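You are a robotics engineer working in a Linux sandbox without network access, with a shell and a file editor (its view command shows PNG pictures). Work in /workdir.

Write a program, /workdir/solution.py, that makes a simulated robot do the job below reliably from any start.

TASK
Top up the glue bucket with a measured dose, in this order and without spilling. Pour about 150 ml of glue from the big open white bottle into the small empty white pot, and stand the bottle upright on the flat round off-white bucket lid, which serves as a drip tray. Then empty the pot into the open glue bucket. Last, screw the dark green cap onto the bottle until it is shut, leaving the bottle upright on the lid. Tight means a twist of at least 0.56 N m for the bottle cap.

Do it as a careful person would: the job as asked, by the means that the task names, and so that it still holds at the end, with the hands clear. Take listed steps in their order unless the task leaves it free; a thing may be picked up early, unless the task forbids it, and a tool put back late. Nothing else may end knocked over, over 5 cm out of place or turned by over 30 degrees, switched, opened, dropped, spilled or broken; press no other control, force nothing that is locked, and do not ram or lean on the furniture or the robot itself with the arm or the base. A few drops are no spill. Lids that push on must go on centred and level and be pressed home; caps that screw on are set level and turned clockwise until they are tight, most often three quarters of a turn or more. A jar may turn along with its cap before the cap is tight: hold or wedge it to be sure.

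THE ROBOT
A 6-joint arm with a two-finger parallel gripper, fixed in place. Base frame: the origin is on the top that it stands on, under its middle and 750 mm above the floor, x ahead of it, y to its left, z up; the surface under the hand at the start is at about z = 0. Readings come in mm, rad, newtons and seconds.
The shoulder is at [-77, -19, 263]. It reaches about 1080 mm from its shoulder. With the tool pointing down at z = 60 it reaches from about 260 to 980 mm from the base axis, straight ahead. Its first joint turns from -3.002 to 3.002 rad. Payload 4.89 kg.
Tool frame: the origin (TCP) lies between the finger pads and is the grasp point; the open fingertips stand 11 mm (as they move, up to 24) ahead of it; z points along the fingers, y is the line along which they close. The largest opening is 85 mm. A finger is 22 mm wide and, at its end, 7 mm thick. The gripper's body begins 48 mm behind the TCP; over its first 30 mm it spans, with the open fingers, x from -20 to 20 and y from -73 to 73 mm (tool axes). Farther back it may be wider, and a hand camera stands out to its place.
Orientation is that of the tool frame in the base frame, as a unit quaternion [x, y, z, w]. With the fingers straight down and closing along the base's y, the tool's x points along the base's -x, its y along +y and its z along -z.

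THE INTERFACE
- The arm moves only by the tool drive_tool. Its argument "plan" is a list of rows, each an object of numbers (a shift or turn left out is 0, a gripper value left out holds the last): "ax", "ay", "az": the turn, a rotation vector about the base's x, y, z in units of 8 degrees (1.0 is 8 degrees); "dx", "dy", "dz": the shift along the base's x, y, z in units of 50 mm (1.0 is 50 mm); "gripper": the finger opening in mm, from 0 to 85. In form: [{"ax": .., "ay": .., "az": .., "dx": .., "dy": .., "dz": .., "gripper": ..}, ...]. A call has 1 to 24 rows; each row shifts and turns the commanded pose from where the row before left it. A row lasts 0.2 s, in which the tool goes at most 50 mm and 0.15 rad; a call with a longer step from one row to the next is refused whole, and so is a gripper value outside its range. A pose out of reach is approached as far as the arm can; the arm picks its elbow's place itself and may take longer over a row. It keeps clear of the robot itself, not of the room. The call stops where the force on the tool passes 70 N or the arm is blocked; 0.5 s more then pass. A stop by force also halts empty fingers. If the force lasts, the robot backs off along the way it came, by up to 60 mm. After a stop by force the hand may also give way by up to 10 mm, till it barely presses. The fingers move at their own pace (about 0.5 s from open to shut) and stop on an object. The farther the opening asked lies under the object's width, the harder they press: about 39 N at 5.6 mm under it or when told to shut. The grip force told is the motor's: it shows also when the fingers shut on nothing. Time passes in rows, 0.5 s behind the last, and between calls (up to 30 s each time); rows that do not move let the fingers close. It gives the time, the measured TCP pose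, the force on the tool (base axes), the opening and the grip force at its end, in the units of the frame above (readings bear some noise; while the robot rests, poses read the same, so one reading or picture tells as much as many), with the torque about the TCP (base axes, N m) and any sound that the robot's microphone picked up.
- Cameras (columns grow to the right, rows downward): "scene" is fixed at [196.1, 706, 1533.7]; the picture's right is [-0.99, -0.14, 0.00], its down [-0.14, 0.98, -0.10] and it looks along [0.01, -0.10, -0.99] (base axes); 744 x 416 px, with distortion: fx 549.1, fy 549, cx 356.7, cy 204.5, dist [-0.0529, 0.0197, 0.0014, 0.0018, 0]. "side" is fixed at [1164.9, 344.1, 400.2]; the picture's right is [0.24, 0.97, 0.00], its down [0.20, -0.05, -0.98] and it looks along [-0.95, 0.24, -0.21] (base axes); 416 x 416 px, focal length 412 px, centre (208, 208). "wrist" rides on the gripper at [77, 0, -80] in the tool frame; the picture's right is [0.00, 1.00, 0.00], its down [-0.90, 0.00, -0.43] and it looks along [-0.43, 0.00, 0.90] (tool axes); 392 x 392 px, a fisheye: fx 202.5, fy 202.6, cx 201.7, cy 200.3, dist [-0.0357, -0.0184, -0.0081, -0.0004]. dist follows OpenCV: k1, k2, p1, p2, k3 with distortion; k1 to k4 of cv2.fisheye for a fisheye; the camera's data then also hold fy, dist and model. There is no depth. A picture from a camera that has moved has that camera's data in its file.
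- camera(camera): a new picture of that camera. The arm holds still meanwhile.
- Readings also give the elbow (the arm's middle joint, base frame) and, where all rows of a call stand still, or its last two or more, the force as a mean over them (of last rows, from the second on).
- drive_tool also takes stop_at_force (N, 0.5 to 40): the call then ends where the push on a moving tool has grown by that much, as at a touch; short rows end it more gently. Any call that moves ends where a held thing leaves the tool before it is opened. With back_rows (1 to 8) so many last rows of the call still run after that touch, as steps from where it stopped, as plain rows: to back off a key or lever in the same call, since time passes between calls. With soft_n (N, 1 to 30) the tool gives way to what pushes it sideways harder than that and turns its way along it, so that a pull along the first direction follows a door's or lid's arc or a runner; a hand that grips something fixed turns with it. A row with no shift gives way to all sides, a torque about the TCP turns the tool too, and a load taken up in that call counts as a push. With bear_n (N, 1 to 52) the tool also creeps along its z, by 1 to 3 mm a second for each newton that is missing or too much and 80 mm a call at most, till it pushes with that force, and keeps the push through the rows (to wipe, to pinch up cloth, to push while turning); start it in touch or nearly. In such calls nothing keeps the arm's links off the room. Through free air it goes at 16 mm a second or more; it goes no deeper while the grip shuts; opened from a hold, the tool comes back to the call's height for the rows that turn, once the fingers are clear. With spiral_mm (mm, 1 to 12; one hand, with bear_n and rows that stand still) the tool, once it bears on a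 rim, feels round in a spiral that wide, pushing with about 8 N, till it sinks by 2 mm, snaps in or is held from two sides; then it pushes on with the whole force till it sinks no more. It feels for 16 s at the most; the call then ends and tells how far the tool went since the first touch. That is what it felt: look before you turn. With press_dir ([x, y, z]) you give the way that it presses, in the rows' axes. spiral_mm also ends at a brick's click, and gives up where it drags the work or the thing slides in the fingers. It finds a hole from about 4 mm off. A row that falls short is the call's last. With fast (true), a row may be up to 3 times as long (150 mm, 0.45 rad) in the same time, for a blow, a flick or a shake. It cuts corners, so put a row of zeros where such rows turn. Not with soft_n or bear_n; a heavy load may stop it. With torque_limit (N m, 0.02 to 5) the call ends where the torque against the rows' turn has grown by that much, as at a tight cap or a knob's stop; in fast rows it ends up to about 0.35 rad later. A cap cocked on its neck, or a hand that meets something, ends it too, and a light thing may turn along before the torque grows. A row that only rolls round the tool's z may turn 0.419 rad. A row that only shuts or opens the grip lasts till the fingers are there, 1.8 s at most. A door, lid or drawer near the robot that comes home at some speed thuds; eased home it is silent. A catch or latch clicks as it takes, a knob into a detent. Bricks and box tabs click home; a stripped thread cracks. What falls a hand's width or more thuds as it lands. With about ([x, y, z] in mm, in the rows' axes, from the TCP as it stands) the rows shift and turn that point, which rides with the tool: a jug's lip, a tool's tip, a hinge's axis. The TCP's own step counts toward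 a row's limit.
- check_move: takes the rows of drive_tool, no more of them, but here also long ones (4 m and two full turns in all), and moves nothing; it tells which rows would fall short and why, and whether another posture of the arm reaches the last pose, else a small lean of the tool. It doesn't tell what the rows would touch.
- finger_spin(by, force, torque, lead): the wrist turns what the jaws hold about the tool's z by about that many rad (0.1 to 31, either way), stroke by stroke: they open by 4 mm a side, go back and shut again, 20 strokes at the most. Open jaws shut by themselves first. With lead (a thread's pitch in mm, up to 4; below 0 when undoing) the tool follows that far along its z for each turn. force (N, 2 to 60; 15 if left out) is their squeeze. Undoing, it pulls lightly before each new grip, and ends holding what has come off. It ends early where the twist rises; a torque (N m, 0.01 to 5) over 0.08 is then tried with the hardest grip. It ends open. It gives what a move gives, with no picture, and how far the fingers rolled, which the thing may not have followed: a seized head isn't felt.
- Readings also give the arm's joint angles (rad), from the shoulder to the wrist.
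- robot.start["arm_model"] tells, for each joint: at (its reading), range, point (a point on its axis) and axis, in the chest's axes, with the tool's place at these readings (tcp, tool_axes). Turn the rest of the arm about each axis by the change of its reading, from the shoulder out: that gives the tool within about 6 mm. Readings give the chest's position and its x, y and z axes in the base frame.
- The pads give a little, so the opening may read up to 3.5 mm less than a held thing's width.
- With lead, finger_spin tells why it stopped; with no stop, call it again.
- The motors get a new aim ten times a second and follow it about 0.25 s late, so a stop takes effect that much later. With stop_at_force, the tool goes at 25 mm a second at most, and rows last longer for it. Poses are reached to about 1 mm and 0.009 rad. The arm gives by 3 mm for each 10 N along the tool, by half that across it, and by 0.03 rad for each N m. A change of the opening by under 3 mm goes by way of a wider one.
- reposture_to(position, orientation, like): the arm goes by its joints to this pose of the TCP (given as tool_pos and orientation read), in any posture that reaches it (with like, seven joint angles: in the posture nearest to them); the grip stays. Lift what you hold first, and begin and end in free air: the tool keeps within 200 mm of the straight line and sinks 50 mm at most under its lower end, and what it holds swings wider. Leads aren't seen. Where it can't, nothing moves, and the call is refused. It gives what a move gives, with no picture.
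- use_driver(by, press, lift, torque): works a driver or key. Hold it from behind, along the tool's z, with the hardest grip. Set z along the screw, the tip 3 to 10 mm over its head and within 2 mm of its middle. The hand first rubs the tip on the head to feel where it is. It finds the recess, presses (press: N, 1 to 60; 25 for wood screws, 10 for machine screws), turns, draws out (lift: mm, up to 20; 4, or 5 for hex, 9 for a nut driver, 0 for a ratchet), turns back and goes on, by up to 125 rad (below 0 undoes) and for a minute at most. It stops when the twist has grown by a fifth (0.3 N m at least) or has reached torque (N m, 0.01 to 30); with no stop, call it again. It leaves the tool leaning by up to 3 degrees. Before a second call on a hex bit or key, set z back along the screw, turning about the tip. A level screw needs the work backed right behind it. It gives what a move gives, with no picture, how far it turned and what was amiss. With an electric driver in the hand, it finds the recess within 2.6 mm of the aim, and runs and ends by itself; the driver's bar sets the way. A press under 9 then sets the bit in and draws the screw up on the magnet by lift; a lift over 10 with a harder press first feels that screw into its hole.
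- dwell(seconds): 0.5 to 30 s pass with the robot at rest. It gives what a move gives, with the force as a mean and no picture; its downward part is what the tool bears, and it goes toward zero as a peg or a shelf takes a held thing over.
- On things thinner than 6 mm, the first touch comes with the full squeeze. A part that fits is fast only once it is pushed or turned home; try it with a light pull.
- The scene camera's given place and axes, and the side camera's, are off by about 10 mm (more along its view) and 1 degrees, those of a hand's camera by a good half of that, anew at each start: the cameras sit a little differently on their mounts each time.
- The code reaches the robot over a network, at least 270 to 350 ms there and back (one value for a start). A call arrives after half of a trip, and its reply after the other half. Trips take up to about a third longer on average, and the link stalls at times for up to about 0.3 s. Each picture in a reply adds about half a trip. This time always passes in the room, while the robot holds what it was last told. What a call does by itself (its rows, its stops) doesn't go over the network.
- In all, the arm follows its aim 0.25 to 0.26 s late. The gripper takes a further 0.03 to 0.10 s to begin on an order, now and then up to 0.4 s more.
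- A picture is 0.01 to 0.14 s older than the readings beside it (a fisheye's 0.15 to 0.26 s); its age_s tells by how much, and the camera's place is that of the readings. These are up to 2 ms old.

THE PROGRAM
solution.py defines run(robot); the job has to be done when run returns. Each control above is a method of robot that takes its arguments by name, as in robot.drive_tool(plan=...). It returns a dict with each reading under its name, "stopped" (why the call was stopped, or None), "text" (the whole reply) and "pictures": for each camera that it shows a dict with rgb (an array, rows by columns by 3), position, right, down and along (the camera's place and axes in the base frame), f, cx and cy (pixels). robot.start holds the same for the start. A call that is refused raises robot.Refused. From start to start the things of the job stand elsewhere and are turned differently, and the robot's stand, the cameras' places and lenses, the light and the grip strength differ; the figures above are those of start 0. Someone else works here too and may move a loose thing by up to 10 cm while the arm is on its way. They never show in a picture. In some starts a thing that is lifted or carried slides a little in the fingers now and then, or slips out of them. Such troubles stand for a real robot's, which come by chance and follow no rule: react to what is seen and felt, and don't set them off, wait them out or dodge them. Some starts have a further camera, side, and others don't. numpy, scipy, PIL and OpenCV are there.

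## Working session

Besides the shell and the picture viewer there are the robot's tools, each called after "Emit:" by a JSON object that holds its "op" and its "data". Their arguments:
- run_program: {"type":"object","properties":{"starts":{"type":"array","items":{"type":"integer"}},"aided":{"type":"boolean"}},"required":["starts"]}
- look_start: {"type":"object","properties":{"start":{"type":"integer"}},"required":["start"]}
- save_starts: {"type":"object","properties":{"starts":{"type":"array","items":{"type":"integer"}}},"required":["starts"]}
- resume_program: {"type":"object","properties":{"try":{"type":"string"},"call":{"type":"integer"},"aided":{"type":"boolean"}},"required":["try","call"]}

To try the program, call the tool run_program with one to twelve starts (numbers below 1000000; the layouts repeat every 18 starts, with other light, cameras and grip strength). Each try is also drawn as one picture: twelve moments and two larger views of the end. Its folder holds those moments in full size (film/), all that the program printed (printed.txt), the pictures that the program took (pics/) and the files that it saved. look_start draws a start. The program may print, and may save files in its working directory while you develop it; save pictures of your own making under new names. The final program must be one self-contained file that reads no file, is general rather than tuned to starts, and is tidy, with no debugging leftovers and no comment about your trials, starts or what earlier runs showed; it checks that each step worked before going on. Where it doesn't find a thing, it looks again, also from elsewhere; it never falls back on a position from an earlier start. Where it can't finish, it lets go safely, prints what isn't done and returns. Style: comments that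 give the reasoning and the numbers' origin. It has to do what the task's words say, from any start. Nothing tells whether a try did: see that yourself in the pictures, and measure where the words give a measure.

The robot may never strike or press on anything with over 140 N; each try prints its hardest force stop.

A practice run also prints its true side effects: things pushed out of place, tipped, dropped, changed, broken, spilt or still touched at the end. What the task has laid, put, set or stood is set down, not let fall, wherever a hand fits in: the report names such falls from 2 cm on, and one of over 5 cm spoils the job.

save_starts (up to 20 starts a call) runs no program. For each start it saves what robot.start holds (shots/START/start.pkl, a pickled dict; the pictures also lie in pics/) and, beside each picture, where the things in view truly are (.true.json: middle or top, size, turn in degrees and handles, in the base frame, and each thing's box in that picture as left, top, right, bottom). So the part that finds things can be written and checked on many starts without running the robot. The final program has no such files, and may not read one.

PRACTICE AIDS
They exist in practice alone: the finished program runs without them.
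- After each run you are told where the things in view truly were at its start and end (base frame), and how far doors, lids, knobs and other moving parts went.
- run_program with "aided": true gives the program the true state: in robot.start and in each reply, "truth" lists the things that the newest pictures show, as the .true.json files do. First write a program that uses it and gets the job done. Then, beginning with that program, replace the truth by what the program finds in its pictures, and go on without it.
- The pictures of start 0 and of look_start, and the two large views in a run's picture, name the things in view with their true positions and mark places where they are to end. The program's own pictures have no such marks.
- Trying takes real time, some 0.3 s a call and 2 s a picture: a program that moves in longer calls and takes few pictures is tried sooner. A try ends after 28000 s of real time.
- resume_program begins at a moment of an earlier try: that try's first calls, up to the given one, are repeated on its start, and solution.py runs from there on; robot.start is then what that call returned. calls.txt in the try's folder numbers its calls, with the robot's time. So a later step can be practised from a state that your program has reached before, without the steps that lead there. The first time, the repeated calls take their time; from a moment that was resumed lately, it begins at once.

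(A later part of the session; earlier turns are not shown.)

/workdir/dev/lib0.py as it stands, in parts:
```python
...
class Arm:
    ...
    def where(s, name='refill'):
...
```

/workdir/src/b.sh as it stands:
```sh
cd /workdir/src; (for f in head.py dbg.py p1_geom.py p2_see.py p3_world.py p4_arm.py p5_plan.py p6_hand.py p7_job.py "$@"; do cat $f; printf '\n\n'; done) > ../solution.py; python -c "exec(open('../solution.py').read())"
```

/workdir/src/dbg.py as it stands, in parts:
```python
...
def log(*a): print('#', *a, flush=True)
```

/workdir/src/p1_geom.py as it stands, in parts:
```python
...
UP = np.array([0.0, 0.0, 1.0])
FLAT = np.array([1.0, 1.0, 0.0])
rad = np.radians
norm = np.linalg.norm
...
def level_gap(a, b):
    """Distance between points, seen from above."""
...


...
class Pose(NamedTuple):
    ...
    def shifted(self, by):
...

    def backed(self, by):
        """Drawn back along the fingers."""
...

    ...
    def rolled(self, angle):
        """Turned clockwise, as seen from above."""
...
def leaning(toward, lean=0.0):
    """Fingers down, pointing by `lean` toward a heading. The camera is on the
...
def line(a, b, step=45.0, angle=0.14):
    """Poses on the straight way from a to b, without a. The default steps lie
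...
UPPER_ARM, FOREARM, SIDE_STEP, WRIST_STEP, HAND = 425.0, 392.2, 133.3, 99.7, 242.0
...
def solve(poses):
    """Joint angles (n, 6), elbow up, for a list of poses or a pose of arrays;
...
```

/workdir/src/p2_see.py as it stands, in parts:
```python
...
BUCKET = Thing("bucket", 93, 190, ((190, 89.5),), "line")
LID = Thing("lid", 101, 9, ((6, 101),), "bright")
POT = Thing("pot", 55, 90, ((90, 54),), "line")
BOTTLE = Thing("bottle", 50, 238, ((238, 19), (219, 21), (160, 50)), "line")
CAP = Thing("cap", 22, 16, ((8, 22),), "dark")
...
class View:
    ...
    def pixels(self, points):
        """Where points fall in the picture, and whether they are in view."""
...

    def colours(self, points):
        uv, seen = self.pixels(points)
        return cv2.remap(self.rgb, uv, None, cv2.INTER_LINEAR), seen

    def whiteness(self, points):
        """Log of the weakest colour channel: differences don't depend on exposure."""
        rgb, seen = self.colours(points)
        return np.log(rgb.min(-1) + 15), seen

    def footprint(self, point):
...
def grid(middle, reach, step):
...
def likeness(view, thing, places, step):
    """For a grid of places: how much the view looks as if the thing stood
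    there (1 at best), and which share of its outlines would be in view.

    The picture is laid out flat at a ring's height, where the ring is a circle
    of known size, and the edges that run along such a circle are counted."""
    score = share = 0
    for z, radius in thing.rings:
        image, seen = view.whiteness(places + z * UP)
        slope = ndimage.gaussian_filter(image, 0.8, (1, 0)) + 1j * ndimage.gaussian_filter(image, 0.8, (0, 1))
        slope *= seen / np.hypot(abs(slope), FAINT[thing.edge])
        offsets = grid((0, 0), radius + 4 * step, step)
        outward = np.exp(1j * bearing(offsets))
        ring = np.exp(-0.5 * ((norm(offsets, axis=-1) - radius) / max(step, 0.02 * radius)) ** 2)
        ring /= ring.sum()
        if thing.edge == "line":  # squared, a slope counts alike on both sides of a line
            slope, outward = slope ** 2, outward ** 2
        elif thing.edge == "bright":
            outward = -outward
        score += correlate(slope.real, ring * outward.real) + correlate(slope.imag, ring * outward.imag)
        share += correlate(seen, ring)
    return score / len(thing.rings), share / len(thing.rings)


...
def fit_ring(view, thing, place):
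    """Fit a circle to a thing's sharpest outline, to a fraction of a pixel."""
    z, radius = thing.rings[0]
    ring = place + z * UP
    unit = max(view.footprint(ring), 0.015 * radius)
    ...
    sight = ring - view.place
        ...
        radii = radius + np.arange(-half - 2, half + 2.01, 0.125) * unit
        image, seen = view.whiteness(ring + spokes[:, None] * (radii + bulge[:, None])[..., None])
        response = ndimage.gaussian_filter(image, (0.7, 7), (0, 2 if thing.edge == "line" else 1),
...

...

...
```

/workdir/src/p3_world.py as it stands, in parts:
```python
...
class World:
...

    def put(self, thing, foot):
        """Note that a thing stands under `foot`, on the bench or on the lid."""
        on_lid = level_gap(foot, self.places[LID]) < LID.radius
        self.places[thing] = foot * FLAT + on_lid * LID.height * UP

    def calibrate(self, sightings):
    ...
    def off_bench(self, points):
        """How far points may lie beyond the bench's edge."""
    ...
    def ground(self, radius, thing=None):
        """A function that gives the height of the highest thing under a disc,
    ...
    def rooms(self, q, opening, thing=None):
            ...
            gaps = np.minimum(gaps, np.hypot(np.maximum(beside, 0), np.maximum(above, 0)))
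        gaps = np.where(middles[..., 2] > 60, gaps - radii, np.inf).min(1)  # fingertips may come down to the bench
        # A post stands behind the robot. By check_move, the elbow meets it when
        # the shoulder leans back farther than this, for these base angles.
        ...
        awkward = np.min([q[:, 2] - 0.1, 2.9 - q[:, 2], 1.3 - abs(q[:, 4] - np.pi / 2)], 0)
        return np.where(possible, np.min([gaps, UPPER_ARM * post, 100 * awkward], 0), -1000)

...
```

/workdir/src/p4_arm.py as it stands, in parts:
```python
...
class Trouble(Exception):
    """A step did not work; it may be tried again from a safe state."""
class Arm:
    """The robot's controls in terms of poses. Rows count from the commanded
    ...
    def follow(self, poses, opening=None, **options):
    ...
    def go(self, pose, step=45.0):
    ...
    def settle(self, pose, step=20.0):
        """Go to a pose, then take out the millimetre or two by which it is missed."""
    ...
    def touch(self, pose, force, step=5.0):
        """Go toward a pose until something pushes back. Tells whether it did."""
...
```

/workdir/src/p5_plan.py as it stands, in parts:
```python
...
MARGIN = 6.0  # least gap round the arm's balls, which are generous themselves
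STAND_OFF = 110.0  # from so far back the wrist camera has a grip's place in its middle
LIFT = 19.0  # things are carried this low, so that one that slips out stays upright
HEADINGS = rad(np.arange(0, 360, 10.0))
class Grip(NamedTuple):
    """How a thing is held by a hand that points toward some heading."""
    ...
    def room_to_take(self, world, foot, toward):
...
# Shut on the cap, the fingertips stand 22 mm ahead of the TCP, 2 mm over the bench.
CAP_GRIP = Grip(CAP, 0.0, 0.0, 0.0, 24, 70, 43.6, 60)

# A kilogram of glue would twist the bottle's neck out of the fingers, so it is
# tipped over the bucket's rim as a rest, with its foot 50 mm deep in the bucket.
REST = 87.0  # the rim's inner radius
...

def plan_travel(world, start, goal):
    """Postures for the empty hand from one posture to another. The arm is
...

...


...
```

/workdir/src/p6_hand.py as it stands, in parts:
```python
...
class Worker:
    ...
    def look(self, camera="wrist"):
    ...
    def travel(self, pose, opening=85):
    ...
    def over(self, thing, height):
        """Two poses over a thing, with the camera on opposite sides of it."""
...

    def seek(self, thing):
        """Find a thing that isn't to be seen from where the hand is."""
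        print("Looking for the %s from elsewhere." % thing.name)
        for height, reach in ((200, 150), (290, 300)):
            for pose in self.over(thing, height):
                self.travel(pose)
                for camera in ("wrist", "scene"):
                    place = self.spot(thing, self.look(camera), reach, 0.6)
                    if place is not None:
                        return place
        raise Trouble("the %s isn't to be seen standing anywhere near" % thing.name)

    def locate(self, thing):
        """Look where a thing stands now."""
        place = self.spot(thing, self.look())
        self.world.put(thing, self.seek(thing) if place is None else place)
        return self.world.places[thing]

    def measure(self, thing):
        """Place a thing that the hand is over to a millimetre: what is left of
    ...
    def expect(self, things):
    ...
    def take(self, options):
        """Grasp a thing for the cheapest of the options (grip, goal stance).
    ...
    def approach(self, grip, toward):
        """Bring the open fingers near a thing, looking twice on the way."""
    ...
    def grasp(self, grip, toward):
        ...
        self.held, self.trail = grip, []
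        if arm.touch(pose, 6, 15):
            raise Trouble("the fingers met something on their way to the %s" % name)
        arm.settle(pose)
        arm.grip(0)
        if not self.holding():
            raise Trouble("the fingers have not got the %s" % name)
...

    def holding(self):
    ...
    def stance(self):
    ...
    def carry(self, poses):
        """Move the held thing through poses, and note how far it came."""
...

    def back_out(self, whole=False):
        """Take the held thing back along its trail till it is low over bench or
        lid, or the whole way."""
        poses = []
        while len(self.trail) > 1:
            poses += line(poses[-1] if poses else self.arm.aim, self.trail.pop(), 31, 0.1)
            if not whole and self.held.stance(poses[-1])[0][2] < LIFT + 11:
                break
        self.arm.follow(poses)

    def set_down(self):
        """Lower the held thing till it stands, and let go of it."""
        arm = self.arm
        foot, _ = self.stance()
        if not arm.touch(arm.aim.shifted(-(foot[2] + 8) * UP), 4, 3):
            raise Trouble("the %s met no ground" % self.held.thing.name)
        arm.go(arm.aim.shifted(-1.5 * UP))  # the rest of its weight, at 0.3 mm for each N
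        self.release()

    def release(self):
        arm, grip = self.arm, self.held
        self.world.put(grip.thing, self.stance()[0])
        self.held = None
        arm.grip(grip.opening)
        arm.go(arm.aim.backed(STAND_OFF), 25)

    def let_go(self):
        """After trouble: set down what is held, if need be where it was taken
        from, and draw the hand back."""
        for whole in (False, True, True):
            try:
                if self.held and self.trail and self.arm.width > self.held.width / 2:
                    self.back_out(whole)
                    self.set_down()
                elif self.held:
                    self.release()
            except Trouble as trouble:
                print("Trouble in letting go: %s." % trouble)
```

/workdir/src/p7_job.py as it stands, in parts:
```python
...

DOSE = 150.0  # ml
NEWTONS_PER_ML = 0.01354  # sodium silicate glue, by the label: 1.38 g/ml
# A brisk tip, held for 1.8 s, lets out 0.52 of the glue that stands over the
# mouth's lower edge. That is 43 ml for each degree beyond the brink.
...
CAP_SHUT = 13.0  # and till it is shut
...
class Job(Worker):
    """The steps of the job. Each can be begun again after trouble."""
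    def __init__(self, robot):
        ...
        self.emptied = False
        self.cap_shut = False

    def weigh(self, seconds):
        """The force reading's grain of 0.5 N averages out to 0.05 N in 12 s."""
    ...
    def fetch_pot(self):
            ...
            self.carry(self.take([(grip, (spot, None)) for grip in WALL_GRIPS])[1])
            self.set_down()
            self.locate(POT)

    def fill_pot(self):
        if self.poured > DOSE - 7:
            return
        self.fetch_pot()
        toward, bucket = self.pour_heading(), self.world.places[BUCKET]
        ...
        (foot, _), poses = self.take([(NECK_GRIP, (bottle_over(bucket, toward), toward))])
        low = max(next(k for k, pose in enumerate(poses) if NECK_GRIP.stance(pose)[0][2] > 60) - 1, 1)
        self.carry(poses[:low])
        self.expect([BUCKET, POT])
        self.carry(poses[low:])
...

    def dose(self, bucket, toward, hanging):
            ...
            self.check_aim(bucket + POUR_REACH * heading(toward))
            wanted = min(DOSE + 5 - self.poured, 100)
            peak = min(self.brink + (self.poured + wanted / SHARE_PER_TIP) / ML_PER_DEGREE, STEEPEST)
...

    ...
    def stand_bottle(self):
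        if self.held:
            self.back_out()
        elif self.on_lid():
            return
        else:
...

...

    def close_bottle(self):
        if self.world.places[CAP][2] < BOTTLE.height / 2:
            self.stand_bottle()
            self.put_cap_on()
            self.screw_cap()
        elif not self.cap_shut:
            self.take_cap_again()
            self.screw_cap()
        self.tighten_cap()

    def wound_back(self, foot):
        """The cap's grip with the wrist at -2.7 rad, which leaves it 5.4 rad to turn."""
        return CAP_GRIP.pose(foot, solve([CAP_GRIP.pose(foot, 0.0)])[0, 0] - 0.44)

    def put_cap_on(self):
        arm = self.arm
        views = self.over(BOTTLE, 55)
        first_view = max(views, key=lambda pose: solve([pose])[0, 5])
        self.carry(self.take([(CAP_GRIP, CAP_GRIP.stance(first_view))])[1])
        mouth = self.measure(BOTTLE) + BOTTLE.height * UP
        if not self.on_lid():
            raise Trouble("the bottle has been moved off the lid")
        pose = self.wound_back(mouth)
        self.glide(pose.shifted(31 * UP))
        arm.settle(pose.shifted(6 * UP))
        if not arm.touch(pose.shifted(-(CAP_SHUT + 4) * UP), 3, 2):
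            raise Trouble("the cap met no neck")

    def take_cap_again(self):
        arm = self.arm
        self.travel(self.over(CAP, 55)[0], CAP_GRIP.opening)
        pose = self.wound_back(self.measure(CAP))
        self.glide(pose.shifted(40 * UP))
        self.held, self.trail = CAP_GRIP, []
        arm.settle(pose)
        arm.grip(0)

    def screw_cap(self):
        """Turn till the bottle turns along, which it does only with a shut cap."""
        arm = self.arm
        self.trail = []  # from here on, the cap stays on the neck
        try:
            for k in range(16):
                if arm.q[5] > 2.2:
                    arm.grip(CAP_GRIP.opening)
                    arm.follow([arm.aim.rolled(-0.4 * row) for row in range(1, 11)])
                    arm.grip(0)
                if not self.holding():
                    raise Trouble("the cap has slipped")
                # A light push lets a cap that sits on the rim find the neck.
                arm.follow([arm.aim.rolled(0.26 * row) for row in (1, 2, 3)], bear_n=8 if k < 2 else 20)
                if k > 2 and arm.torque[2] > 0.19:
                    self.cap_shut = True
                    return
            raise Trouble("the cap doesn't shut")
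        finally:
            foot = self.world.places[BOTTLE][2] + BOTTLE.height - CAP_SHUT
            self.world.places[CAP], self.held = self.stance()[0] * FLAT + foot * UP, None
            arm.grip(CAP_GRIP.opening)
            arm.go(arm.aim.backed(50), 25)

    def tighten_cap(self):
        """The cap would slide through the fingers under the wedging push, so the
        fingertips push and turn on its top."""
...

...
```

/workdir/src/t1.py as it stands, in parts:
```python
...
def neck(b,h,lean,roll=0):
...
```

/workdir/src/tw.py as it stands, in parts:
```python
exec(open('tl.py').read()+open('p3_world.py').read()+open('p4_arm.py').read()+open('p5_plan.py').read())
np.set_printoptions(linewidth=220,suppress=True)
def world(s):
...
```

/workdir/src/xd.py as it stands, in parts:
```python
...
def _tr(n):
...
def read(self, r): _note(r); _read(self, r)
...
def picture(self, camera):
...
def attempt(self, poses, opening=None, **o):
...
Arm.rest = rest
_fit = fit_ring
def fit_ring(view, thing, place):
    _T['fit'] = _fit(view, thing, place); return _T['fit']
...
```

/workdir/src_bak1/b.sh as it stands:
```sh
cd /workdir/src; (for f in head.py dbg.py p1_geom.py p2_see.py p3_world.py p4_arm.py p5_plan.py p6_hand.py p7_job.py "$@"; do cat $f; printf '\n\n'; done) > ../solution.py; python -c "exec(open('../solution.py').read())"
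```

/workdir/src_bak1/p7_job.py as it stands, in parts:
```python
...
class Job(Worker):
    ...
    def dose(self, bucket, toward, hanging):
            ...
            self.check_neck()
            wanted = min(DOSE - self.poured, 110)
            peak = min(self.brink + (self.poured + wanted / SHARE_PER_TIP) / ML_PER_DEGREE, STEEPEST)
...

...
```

```bash
cd /workdir; cp -r src src_bak2; cd src; python - <<'E'
import re
def sub(f,a,b,n=1):
    s=open(f).read(); assert s.count(a)>=1,(f,a); 
    if n==1: assert s.count(a)==1,(f,a,s.count(a))
    open(f,'w').write(s.replace(a,b))
f='p2_see.py'
sub(f,'''    def whiteness(self, points):
        """Log of the weakest colour channel: differences don't depend on exposure."""
        rgb, seen = self.colours(points)
        return np.log(rgb.min(-1) + 15), seen
''','''    def whiteness(self, points, thing=None):
        """Log of the weakest colour channel: differences don't depend on exposure.
        For the cap, green counts as darker still, which tells it from its shadow."""
        uv, seen = self.pixels(points)
        rgb = np.log(cv2.remap(self.rgb, uv, None, cv2.INTER_LINEAR) + 15)
        return (4 * rgb[..., 0] - 3 * rgb[..., 1] if thing is CAP else rgb.min(-1)), seen
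''')
sub(f,'''    def colours(self, points):
        uv, seen = self.pixels(points)
        return cv2.remap(self.rgb, uv, None, cv2.INTER_LINEAR), seen

''','')
sub(f,"view.whiteness(places + z * UP)","view.whiteness(places + z * UP, thing)")
sub(f,"(radii + bulge[:, None])[..., None])","(radii + bulge[:, None])[..., None], thing)")
s=open(f).read()
s+='''

def best_fit(view, thing, place):
    """A fit reaches only 3 pixels, and from close by the search can be 6 off."""
    fit = fit_ring(view, thing, place)
    if 0.15 < fit.share < 0.8:
        offsets = [offset for offset in grid((0, 0), 6, 3).reshape(-1, 3) if 0 < norm(offset) < 7]
        fit = max([fit] + [fit_ring(view, thing, place + offset) for offset in offsets], key=lambda fit: fit.share)
    return fit
'''
open(f,'w').write(s)

f='p3_world.py'
sub(f,'''    def put(self, thing, foot):
        """Note that a thing stands under `foot`, on the bench or on the lid."""
        on_lid = level_gap(foot, self.places[LID]) < LID.radius
        self.places[thing] = foot * FLAT + on_lid * LID.height * UP
''','''    def under(self, foot):
        """The point of the bench or the lid that is under `foot`."""
        return foot * FLAT + (level_gap(foot, self.places[LID]) < LID.radius) * LID.height * UP

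    def put(self, thing, foot):
        self.places[thing] = foot * FLAT if thing is LID else self.under(foot)

    def even(self, thing, foot):
        """Whether a thing would stand level under `foot`."""
        return (level_gap(foot, self.places[LID]) < LID.radius - thing.radius - 5
                or self.ground(thing.radius + 8, thing)(foot[None])[0] == 0)
''')
sub(f,'''        gaps = np.where(middles[..., 2] > 60, gaps - radii, np.inf).min(1)  # fingertips may come down to the bench
''','''        gaps = np.minimum(gaps, middles[..., 2]) - radii
        gaps[:, -6:][middles[:, -6:, 2] < 60] = np.inf  # the fingers may come down to the bench
''')
sub(f,"np.min([gaps, UPPER_ARM * post","np.min([gaps.min(1), UPPER_ARM * post")
E
grep -n "colours\|\.put(" p*.py
```

```text
p6_hand.py:126:        self.world.put(thing, self.seek(thing) if place is None else place)
p6_hand.py:149:                self.world.put(thing, places[0])
p6_hand.py:182:                world.put(thing, self.seek(thing) if place is None else place)
p6_hand.py:184:            world.put(thing, place)
p6_hand.py:237:        self.world.put(grip.thing, self.stance()[0])
p7_job.py:97:            self.world.put(POT, place)
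```

```bash
cd /workdir/src; cat > ed.py <<'E'
def sub(f,a,b):
    s=open(f).read(); assert s.count(a)==1,(f,a,s.count(a))
    open(f,'w').write(s.replace(a,b))
def between(f,a,b,new):
    s=open(f).read(); assert s.count(a)==1,(f,a,s.count(a)); i=s.index(a); j=s.index(b,i) if b else len(s)
    open(f,'w').write(s[:i]+new+s[j:])
E
python - <<'E'
from ed import *
f='p5_plan.py'
sub(f,'''CAP_GRIP = Grip(CAP, 0.0, 0.0, 0.0, 24, 70, 43.6, 60)
''','''CAP_GRIP = Grip(CAP, 0.0, 0.0, 0.0, 24, 70, 43.6, 60)
# Close beside something tall, the hand has to lean away from it.
CAP_GRIPS = [CAP_GRIP] + [CAP_GRIP._replace(lean=rad(lean), over=26.5) for lean in (30, -30)]
''')
sub(f,'''def plan_travel(''','''def cap_turning(middle, toward, side):
    """The hand's poses as it turns the cap by a quarter about the line between the
    pads. It leans from 55 to -35 degrees, as its body and its camera allow. The
    cap sits by the fingertips' corner that is lowest when it lies flat: `side` is
    -1 where it begins flat, and 1 where it ends flat."""
    leans = [leaning(toward, lean) for lean in rad(np.linspace(55, -35, 13))]
    return [Pose(middle - R @ (6.5 * side, 0, 17.5), R) for R in leans]


def plan_travel(''')
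open(f,'a').write('''

def plan_turning(world):
    """The nearest place on bare bench where the cap can be turned over, and the
    heading for it. Where it lies already, less room will do."""
    here = world.places[CAP]
    spots = grid(here, 300, 30).reshape(-1, 3)
    spots = spots[(world.ground(85, CAP)(spots) == 0) & (world.off_bench(spots) == 0)]
    options = [(spot, 20) for spot in spots[level_gap(spots, here).argsort()]]
    if world.ground(60, CAP)(here[None])[0] == 0:
        options.insert(0, (here, MARGIN))
    for spot, need in options:
        room, toward = max((min(CAP_GRIP.room(world, cap_turning(spot + 10 * UP, toward, -1)),
                                CAP_GRIP.room_to_take(world, spot, toward)), toward) for toward in HEADINGS)
        if room > need:
            return spot, toward
    raise Trouble("no room to turn the cap over")
''')

f='p6_hand.py'
sub(f,"            fit = fit_ring(view, thing, place)\n            if score > 0.35","            fit = best_fit(view, thing, place)\n            if score > 0.35")
sub(f,"        fit = fit_ring(view, thing, place)\n        return fit.place","        fit = best_fit(view, thing, place)\n        return fit.place")
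between(f,"    def seek(self","    def locate(",'''    def seek(self, thing):
        """Find a thing that isn't to be seen from where the hand is."""
        print("Looking for the %s from elsewhere." % thing.name)
        for height, reach in ((200, 150), (290, 300), (400, 450)):
            for pose in self.over(thing, height):
                try:
                    self.travel(pose)
                except Trouble:
                    continue
                for camera in ("wrist", "scene"):
                    place = self.spot(thing, self.look(camera), reach, 0.6)
                    if place is not None:
                        return place
        raise Trouble("the %s isn't to be seen standing anywhere near" % thing.name)

''')
sub(f,'''        if arm.touch(pose, 6, 15):
            raise Trouble("the fingers met something on their way to the %s" % name)
''','''        if arm.touch(pose, 6, 15):
            if grip.thing is not CAP or norm(arm.pose.p - pose.p) > 9:
                raise Trouble("the fingers met something on their way to the %s" % name)
            pose = arm.pose.backed(3)  # a fingertip is on something flat beside the cap
''')
between(f,"    def back_out(self","ZZZ" and None,'''    def back_out(self, whole=False):
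        """Take the held thing back along its trail till it is low over even
        ground, or the whole way."""
        poses = []
        while len(self.trail) > 1:
            poses += line(poses[-1] if poses else self.arm.aim, self.trail.pop(), 31, 0.1)
            if not whole and self.can_stand(poses[-1]):
                self.trail.append(poses[-1])
                break
        self.arm.follow(poses)

    def can_stand(self, pose):
        foot = self.held.stance(pose)[0]
        return foot[2] < LIFT + 11 and self.world.even(self.held.thing, foot)

    def check_slide(self):
        """Feel for the ground under the held thing. A heavy one creeps down in
        the fingers by 4 mm and bends the arm by 2; more is a slide."""
        carried, (foot, toward) = self.arm.aim, self.stance()
        if self.arm.touch(self.held.pose(self.world.under(foot) + 9 * UP, toward), 4, 3):
            raise Trouble("the %s has slid down in the fingers" % self.held.thing.name)
        self.arm.go(carried)

    def set_down(self):
        """Lower the held thing till it stands, and let go of it."""
        arm = self.arm
        foot, _ = self.stance()
        if not arm.touch(arm.aim.shifted(-(foot[2] + 8) * UP), 4, 3):
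            raise Trouble("the %s met no ground" % self.held.thing.name)
        arm.go(arm.aim.shifted(-1.5 * UP))  # the rest of its weight, at 0.3 mm for each N
        self.release()

    def release(self):
        arm, grip = self.arm, self.held
        self.world.put(grip.thing, self.stance()[0])
        self.held = None
        if arm.width < 2:  # what has slipped out may stand right beside the fingers
            arm.attempt(line(arm.aim, arm.aim.shifted(40 * UP), 20))
        arm.grip(grip.opening)
        arm.attempt(line(arm.aim, arm.aim.backed(STAND_OFF), 25))
        self.locate(grip.thing)

    def let_go(self):
        """After trouble: set down what is held, if need be where it was taken
        from, and draw the hand back."""
        for whole in (False, True, True):
            try:
                if self.held and self.trail and self.arm.width > self.held.width / 2:
                    self.back_out(whole)
                    self.set_down()
                elif self.held:
                    self.release()
            except Trouble as trouble:
                print("Trouble in letting go: %s." % trouble)
''')

f='p7_job.py'
sub(f,"            self.set_down()\n            self.locate(POT)\n\n    def fill_pot","            self.set_down()\n\n    def fill_pot")
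sub(f,"        self.set_down()\n        self.locate(BOTTLE)\n","        self.set_down()\n")
sub(f,"        self.set_down()\n        self.locate(POT)\n","        self.set_down()\n")
sub(f,'''        if self.poured > DOSE - 7:
            return
''','''        if self.poured > ENOUGH:
            return
''')
sub(f,"            if self.poured > DOSE - 7:","            if self.poured > ENOUGH:")
sub(f,"DOSE + 5 - self.poured","DOSE - self.poured")
sub(f,"DOSE = 150.0  # ml\n","DOSE = 150.0  # ml\nENOUGH = 139.0  # a tip is sure only to 7 ml, so a smaller one would bring the dose no nearer\n")
between(f,"        low = max(next(k","        self.expect([BUCKET, POT])",'''        low = 1 + max([k for k, pose in enumerate(poses) if self.can_stand(pose)], default=0)
        self.carry(poses[:low])
        self.check_slide()
''')
sub(f,'''        if self.held:
            self.back_out()
''','''        if self.held:
            self.back_out()
            self.check_slide()
''')
sub(f,"        self.cap_shut = False\n\n    def weigh","        self.cap_tried = False\n        self.cap_shut = False\n\n    def weigh")
between(f,"    def close_bottle(self)","    def screw_cap(",'''    def close_bottle(self):
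        if self.world.places[CAP][2] < BOTTLE.height / 2:
            self.stand_bottle()
            if self.cap_tried:
                self.right_cap()
            self.cap_tried = True
            self.put_cap_on()
            self.screw_cap()
        elif not self.cap_shut:
            self.take_cap_again()
            self.screw_cap()
        self.tighten_cap()

    def right_cap(self):
        """A cap that has fallen may lie in a tight place, or either way up. Its
        hollow is felt more surely than it is seen."""
        arm = self.arm
        self.locate(CAP)
        for _ in range(5):
            spot, toward = plan_turning(self.world)
            if level_gap(spot, self.world.places[CAP]) > 0:
                self.carry(self.take([(grip, (spot, None)) for grip in CAP_GRIPS])[1])
                self.set_down()
                continue
            self.approach(CAP_GRIP, toward)
            foot, above = self.world.places[CAP], arm.aim
            arm.grip(0)
            top_up = arm.touch(CAP_GRIP.pose(foot + CAP.height / 2 * UP, toward), 3, 3)
            arm.go(above)
            arm.grip(CAP_GRIP.opening)
            if top_up:
                return
            print("Turning the cap over.")
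            self.turn_cap(foot, toward)
        raise Trouble("the cap doesn't come to lie top up")

    def turn_cap(self, foot, toward):
        """Two quarter turns. Between them the cap stands on its edge, and the
        barely opened fingers keep it from rolling away."""
        arm = self.arm
        flat, on_edge, clear = (foot + z * UP for z in (CAP.height / 2, CAP.radius, 30))
        try:
            arm.go(cap_turning(flat, toward, -1)[0].backed(40))
            for side, start, end in ((-1, flat, on_edge), (1, on_edge, flat)):
                arm.settle(cap_turning(start, toward, side)[0])
                arm.grip(0)
                arm.follow(cap_turning(clear, toward, side))
                arm.touch(cap_turning(end, toward, side)[-1].shifted(-3 * UP), 3, 2)
                arm.grip(52)
                if side < 0:
                    arm.follow(cap_turning(on_edge, toward, 1)[::-1])
        finally:
            arm.grip(CAP_GRIP.opening)
            arm.attempt(line(arm.aim, arm.aim.backed(50)))
            arm.go(CAP_GRIP.pose(foot, toward).backed(STAND_OFF))
        self.locate(CAP)

    def put_cap_on(self):
        """The mouth is measured first, so that the cap's way is short."""
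        arm = self.arm
        hover = min(self.over(BOTTLE, 55), key=lambda pose: solve([pose])[0, 5])
        self.travel(self.over(BOTTLE, 55)[0], CAP_GRIP.opening)
        self.measure(BOTTLE)
        self.carry(self.take([(CAP_GRIP, CAP_GRIP.stance(hover))])[1])
        place = self.spot(BOTTLE, self.look(), share=0.6)
        if place is None or level_gap(place, self.world.places[BOTTLE]) > 4:
            self.measure(BOTTLE)
        if not self.on_lid():
            raise Trouble("the bottle has been moved off the lid")
        pose = CAP_GRIP.pose(self.world.places[BOTTLE] + BOTTLE.height * UP, self.stance()[1])
        self.carry(line(arm.aim, pose.shifted(20 * UP), 20))
        arm.settle(pose.shifted(12 * UP))
        if not arm.touch(pose.shifted(-(CAP_SHUT + 12) * UP), 3, 2):
            raise Trouble("the cap met no neck")

    def take_cap_again(self):
        arm = self.arm
        self.travel(self.over(CAP, 55)[0], CAP_GRIP.opening)
        if self.spot(CAP, self.look()) is None:
            self.world.put(CAP, self.world.places[CAP])
            raise Trouble("the cap isn't on the bottle")
        pose = CAP_GRIP.pose(self.measure(CAP), CAP_GRIP.stance(arm.aim)[1])
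        arm.go(pose.shifted(40 * UP))
        self.held, self.trail = CAP_GRIP, []
        arm.settle(pose)
        arm.grip(0)

''')
E
sed -i 's/^_fit = fit_ring/_fit = best_fit/; s/^def fit_ring(view, thing, place):/def best_fit(view, thing, place):/' xd.py; bash b.sh xd.py; grep -n "CAP_SEATED" p*.py
```

```text
p7_job.py:13:CAP_SEATED = 10.0  # mm that the cap sinks over the mouth till its thread takes
```

```bash
cd /workdir/src; python - <<'E'
from ed import *
f='p7_job.py'
sub(f,"CAP_SEATED = 10.0  # mm that the cap sinks over the mouth till its thread takes\nCAP_SHUT = 13.0  # and till it is shut\n","CAP_SHUT = 13.0  # mm that the cap sinks over the mouth: 10 till its thread takes, then 3 in 260 degrees\n")
between(f,"    def screw_cap(self)","    def tighten_cap(",'''    def screw_cap(self):
        """Turn till the bottle turns along, which it does only with a shut cap."""
        arm = self.arm
        self.trail = []  # from here on, the cap stays on the neck
        shut = self.stance()[0] * FLAT + (self.world.places[BOTTLE][2] + BOTTLE.height - CAP_SHUT) * UP
        try:
            for k in range(16):
                if arm.q[5] > 2.2:  # the wrist's range ends at 3
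                    arm.grip(CAP_GRIP.opening)
                    fresh = Pose(shut + (CAP_GRIP.over + 1) * UP, arm.aim.R)
                    arm.follow([fresh.rolled(-0.4 * row) for row in range(12)])
                    arm.grip(0)
                if not self.holding():
                    raise Trouble("the cap has slipped")
                # A light push lets a cap that sits on the rim find the neck.
                arm.follow([arm.aim.rolled(0.26 * row) for row in (1, 2, 3)], bear_n=8 if k < 2 else 20)
                if k > 2 and arm.torque[2] > 0.19:
                    self.cap_shut = True
                    return
            raise Trouble("the cap doesn't shut")
        finally:
            self.world.places[CAP], self.held = shut, None
            arm.grip(CAP_GRIP.opening)
            arm.go(arm.aim.backed(50), 25)

''')
E
cat > xe.py <<'E'
def run(robot):
    job = Job(robot)
    def flip():
        spot, toward = plan_turning(job.world); log('turning', spot, toward)
        job.approach(CAP_GRIP, toward); job.turn_cap(job.world.places[CAP], toward); job.cap_tried = True
    for step in (job.survey, job.stand_bottle, flip, job.close_bottle):
        for _ in range(6):
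            try:
                step(); break
            except Trouble as trouble:
                print("Trouble: %s." % trouble); job.let_go()
        else:
            return
    job.arm.attempt(line(job.arm.aim, job.arm.aim.backed(60)), 85); job.look()
_g = Arm.grip
def grip(self, o):
    _g(self, o)
    if _sys._getframe(1).f_code.co_name == 'turn_cap':
        self.picture('wrist'); log('    cap', _tr('cap'))
Arm.grip = grip
E
bash b.sh xd.py xe.py
```

```text
(no output)
```

Emit:
{"op": "run_program", "data": {"starts": [5,16], "aided": true}}

```text
start 5: the program ran to its end; ended at 479 s after 286 calls; force stops 0; side effects: none; picture: runs/041_start5/film.png
truly, at the start (base frame, mm): glue refill bottle middle [35.0, 656.0, 119.0], turned -174.0 degrees; glue pot middle [544.0, 859.0, 45.0], turned -49.0 degrees; bucket lid middle [215.0, 853.0, 5.0], turned -95.0 degrees; glue bucket middle [269.0, 323.0, 95.0], turned -172.0 degrees; honeycomb pad middle [399.0, 75.0, 314.0], turned -80.0 degrees; honeycomb pad middle [404.0, 77.0, 284.0], turned -80.0 degrees; honeycomb pad middle [405.0, 77.0, 254.0], turned -80.0 degrees; honeycomb pad middle [261.0, 93.0, 314.0], turned -83.0 degrees; honeycomb pad middle [403.0, 73.0, 224.0], turned -79.0 degrees; honeycomb pad middle [262.0, 96.0, 284.0], turned -84.0 degrees; honeycomb pad middle [408.0, 69.0, 194.0], turned -80.0 degrees; honeycomb pad middle [260.0, 93.0, 254.0], turned -82.0 degrees; honeycomb pad middle [405.0, 75.0, 164.0], turned -80.0 degrees; honeycomb pad middle [257.0, 94.0, 224.0], turned -83.0 degrees; honeycomb pad middle [457.0, -111.0, 344.0], turned -81.0 degrees; honeycomb pad middle [256.0, 96.0, 194.0], turned -83.0 degrees
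truly, at the end (base frame, mm): glue refill bottle middle [222.0, 857.0, 128.0], turned -170.0 degrees; glue pot middle [544.0, 859.0, 45.0], turned -49.0 degrees; bucket lid middle [217.0, 858.0, 4.0], turned -95.0 degrees; glue bucket middle [269.0, 323.0, 95.0], turned -172.0 degrees; bottle cap middle [222.0, 857.0, 243.0], turned -108.0 degrees
truly, parts that move: bucket handle turns from -135 (shut) to 135 (open) degrees: -135 at the start, -135 to -135 on the way, -135 at the end
t cap fish [223.5 855.9 234. ] d [1.9 1. ] sh 0.80 r 22.1 ok T[221.0, 855.0, 243.0] y-107.0 t0
# 456 glide<measure<tighten_cap 24  p [185.  849.5 304.8] F [0.2 0.5 0.3] T [0.   0.01 0.  ] w 23.2 q6 -1.69 
#      spot cap fish [220.2 855.6 234. ] d [-1.4  0.8] sh 0.76 r 22.0 ok T[221.0, 855.0, 243.0] y-107.0 t0
# 458 grip<grip<tighten_cap 1  p [184.8 849.6 305.1] F [-0.2 -0.1  0.3] T [-0.03  0.02 -0.03] w 23.2 q6 -1.69 
# 459 go<settle<tighten_cap 3  p [221.7 857.  288. ] F [ 0.8 -0.9 -0.8] T [0.02 0.01 0.01] w 23.2 q6 -1.72 
# 460 go<settle<tighten_cap 1  p [222.  855.6 287.3] F [-0.3  0.  -0.3] T [-0.01  0.02  0.  ] w 23.2 q6 -1.73 
# 463 touch<tighten_cap<close_bottle 10 {'stop_at_force': 3} p [222.  854.7 274.5] F [ 0.4 -1.3 -0.6] T [0.   0.01 0.  ] w 23.2 q6 -1.73 STOP stopped in row 9: the force on the tool changed by as much as was asked; the commanded pos
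# 465 push<tighten_cap<close_bottle 6  p [221.9 854.4 274.1] F [ 0.1  0.8 10.9] T [ 0.03 -0.01  0.05] w 23.7 q6 -1.73 
# 467 push<tighten_cap<close_bottle 6  p [221.9 854.7 273.8] F [-0.4 -0.9 21.4] T [-0.14 -0.02 -0.01] w 23.9 q6 -1.73 
# 469 push<tighten_cap<close_bottle 6  p [222.  854.6 273.6] F [-0.9 -1.8 31.2] T [-0.11  0.05 -0.02] w 24.7 q6 -1.73 
# 471 push<tighten_cap<close_bottle 6  p [222.5 854.4 273.5] F [-2.9 -3.1 41.3] T [-0.11  0.08 -0.03] w 25.3 q6 -1.73 
# 473 push<tighten_cap<close_bottle 6  p [222.1 854.3 273.3] F [ 0.2 -3.4 48.3] T [-0.06  0.03  0.01] w 26.7 q6 -1.73 
# 475 push<tighten_cap<close_bottle 5  p [222.2 853.9 272.6] F [-2.  -3.8 58.3] T [0.02 0.05 0.02] w 27.9 q6 -1.73 STOP the arm fell short
# 476 tighten_cap<close_bottle 3  p [222.1 855.1 273.1] F [ 0.4 -1.1 40.9] T [-0.05  0.01  0.02] w 26.0 q6 -1.73 
# 478 go<tighten_cap<close_bottle 2  p [221.7 854.4 278.9] F [-0.6 -0.4 -0.7] T [-0.01 -0.01 -0.02] w 23.5 q6 -1.73 STOP stopped in row 2: the held thing left the tool; the commanded pose is now the measured one
Trouble: stopped in row 2: the held thing left the tool; the commanded pose is now the measured one.
#    truth {'bottle': 'T[222.0, 857.0, 128.0] y-170.0 t0', 'pot': 'T[544.0, 859.0, 45.0] y-49.0 t0', 'lid': 'T[217.0, 858.0, 4.0] y-95.0 t0', 'bucket': 'T[269.0, 323.0, 95.0] y-172.0 t0', 'cap': 'T[222.0, 857.0, 243.0] y-108.0 t0'}
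#    truth {'bottle': 'T[222.0, 857.0, 128.0] y-170.0 t0', 'pot': 'T[544.0, 859.0, 45.0] y-49.0 t0', 'lid': 'T[217.0, 858.0, 4.0] y-95.0 t0', 'bucket': 'T[269.0, 323.0, 95.0] y-172.0 t0', 'cap': 'T[222.0, 857.0, 243.0] y-108.0 t0'}

start 16: the program ran to its end; ended at 321 s after 195 calls; force stops 0; side effects: glue bottle/cap tipped; picture: runs/041_start16/film.png
truly, at the start (base frame, mm): glue refill bottle middle [707.0, 140.0, 119.0], turned 18.0 degrees; glue pot middle [559.0, -57.0, 45.0], turned 105.0 degrees; bucket lid middle [520.0, 180.0, 5.0], turned 0.0 degrees; glue bucket middle [531.0, 477.0, 95.0], turned 8.0 degrees
truly, at the end (base frame, mm): glue refill bottle middle [527.0, 176.0, 128.0], turned 21.0 degrees; glue pot middle [559.0, -57.0, 45.0], turned 105.0 degrees; bucket lid middle [520.0, 179.0, 4.0], turned 0.0 degrees; glue bucket middle [531.0, 477.0, 95.0], turned 8.0 degrees; bucket handle middle [478.0, 470.0, 94.0], turned to -135.0 degrees (shut -135.0, open 135.0); foil scrap middle [554.0, 315.0, 3.0], turned 0.0 degrees; paper scrap middle [582.0, 342.0, 2.0], turned 0.0 degrees; empty sachet middle [398.0, 318.0, 5.0], its own corners [[420.0, 299.0, 0.0], [428.0, 325.0, 1.0], [379.0, 342.0, 4.0], [369.0, 308.0, 0.0]], 76% lying open; empty sachet middle [666.0, 352.0, 4.0], its own corners [[630.0, 338.0, 0.0], [670.0, 313.0, 3.0], [694.0, 360.0, 1.0], [661.0, 391.0, 0.0]], 95% lying open; honeycomb pad middle [539.0, 707.0, 314.0], turned 97.0 degrees; wrapper scrap middle [415.0, 386.0, 3.0], turned 0.0 degrees; honeycomb pad middle [538.0, 704.0, 284.0], turned 96.0 degrees
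truly, parts that move: bucket handle turns from -135 (shut) to 135 (open) degrees: -135 at the start, -135 to -135 on the way, -135 at the end
   spot cap fish [399.6 280.8   0. ] d [-120.8  -23.9] sh 0.43 r 21.2 no 
#      spot cap scene [432.9 296.2   0. ] d [-87.4  -8.5] sh 0.49 r 19.1 no 
# 298 travel_to<travel<seek 30  p [498.7 332.2 212. ] F [-0.2  0.3 -0.1] T [ 0.04  0.02 -0.01] w 85.2 q6 -1.76 
#      spot cap fish [401.3 280.4   0. ] d [-119.1  -24.3] sh 0.46 r 22.2 no 
#      spot cap scene [392.4 379.5   0. ] d [-127.9   74.8] sh 0.50 r 22.4 no 
# 301 travel_to<travel<seek 5  p [501.3 334.6 305.7] F [ 0.  -0.3  0.4] T [0.02 0.01 0.01] w 85.2 q6 -1.75 
#      spot cap fish [497.2  33.6   0. ] d [ -23.2 -271. ] sh 0.34 r 20.9 no 
#      spot cap scene [364.7 407.5   0. ] d [-155.7  102.8] sh 0.52 r 16.5 no 
# 309 travel_to<travel<seek 25  p [539.8 275.6 306.9] F [ 0.1 -0.5 -0.2] T [ 0.02 -0.01  0.  ] w 85.2 q6 1.27 
#      spot cap fish [719.8 469.4   0. ] d [199.5 164.7] sh 0.44 r 19.5 no 
#      spot cap scene [433.6 329.4   0. ] d [-86.8  24.7] sh 0.49 r 24.5 no 
# 313 travel_to<travel<seek 4  p [540.1 274.7 416.4] F [ 0.4 -0.6 -0.2] T [ 0.02 -0.06 -0.04] w 85.2 q6 1.26 
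#      spot cap fish [559.   23.2   0. ] d [  38.6 -281.4] sh 0.71 r 27.7 ok 
Trouble: no way to take and carry the cap.
#    truth {'bottle': 'T[527.0, 176.0, 128.0] y21.0 t0', 'pot': 'T[559.0, -57.0, 45.0] y105.0 t0', 'lid': 'T[520.0, 179.0, 4.0] y0.0 t0', 'bucket': 'T[531.0, 477.0, 95.0] y8.0 t0'}
#    truth {'bottle': 'T[527.0, 176.0, 128.0] y21.0 t0', 'pot': 'T[559.0, -57.0, 45.0] y105.0 t0', 'lid': 'T[520.0, 179.0, 4.0] y0.0 t0', 'bucket': 'T[531.0, 477.0, 95.0] y8.0 t0'}
#      spot cap fish [558.4  22.7   0. ] d [-0.6 -0.6] sh 0.78 r 28.3 ok 
Trouble: no way to take and carry the cap.
#    truth {'bottle': 'T[527.0, 176.0, 128.0] y21.0 t0', 'pot': 'T[559.0, -57.0, 45.0] y105.0 t0', 'lid': 'T[520.0, 179.0, 4.0] y0.0 t0', 'bucket': 'T[531.0, 477.0, 95.0] y8.0 t0'}
#    truth {'bottle': 'T[527.0, 176.0, 128.0] y21.0 t0', 'pot': 'T[559.0, -57.0, 45.0] y105.0 t0', 'lid': 'T[520.0, 179.0, 4.0] y0.0 t0', 'bucket': 'T[531.0, 477.0, 95.0] y8.0 t0'}
#      spot cap fish [558.2  22.5   0. ] d [-0.2 -0.2] sh 0.72 r 28.4 ok 
Trouble: no way to take and carry the cap.
#    truth {'bottle': 'T[527.0, 176.0, 128.0] y21.0 t0', 'pot': 'T[559.0, -57.0, 45.0] y105.0 t0', 'lid': 'T[520.0, 179.0, 4.0] y0.0 t0', 'bucket': 'T[531.0, 477.0, 95.0] y8.0 t0'}
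#    truth {'bottle': 'T[527.0, 176.0, 128.0] y21.0 t0', 'pot': 'T[559.0, -57.0, 45.0] y105.0 t0', 'lid': 'T[520.0, 179.0, 4.0] y0.0 t0', 'bucket': 'T[531.0, 477.0, 95.0] y8.0 t0'}
```

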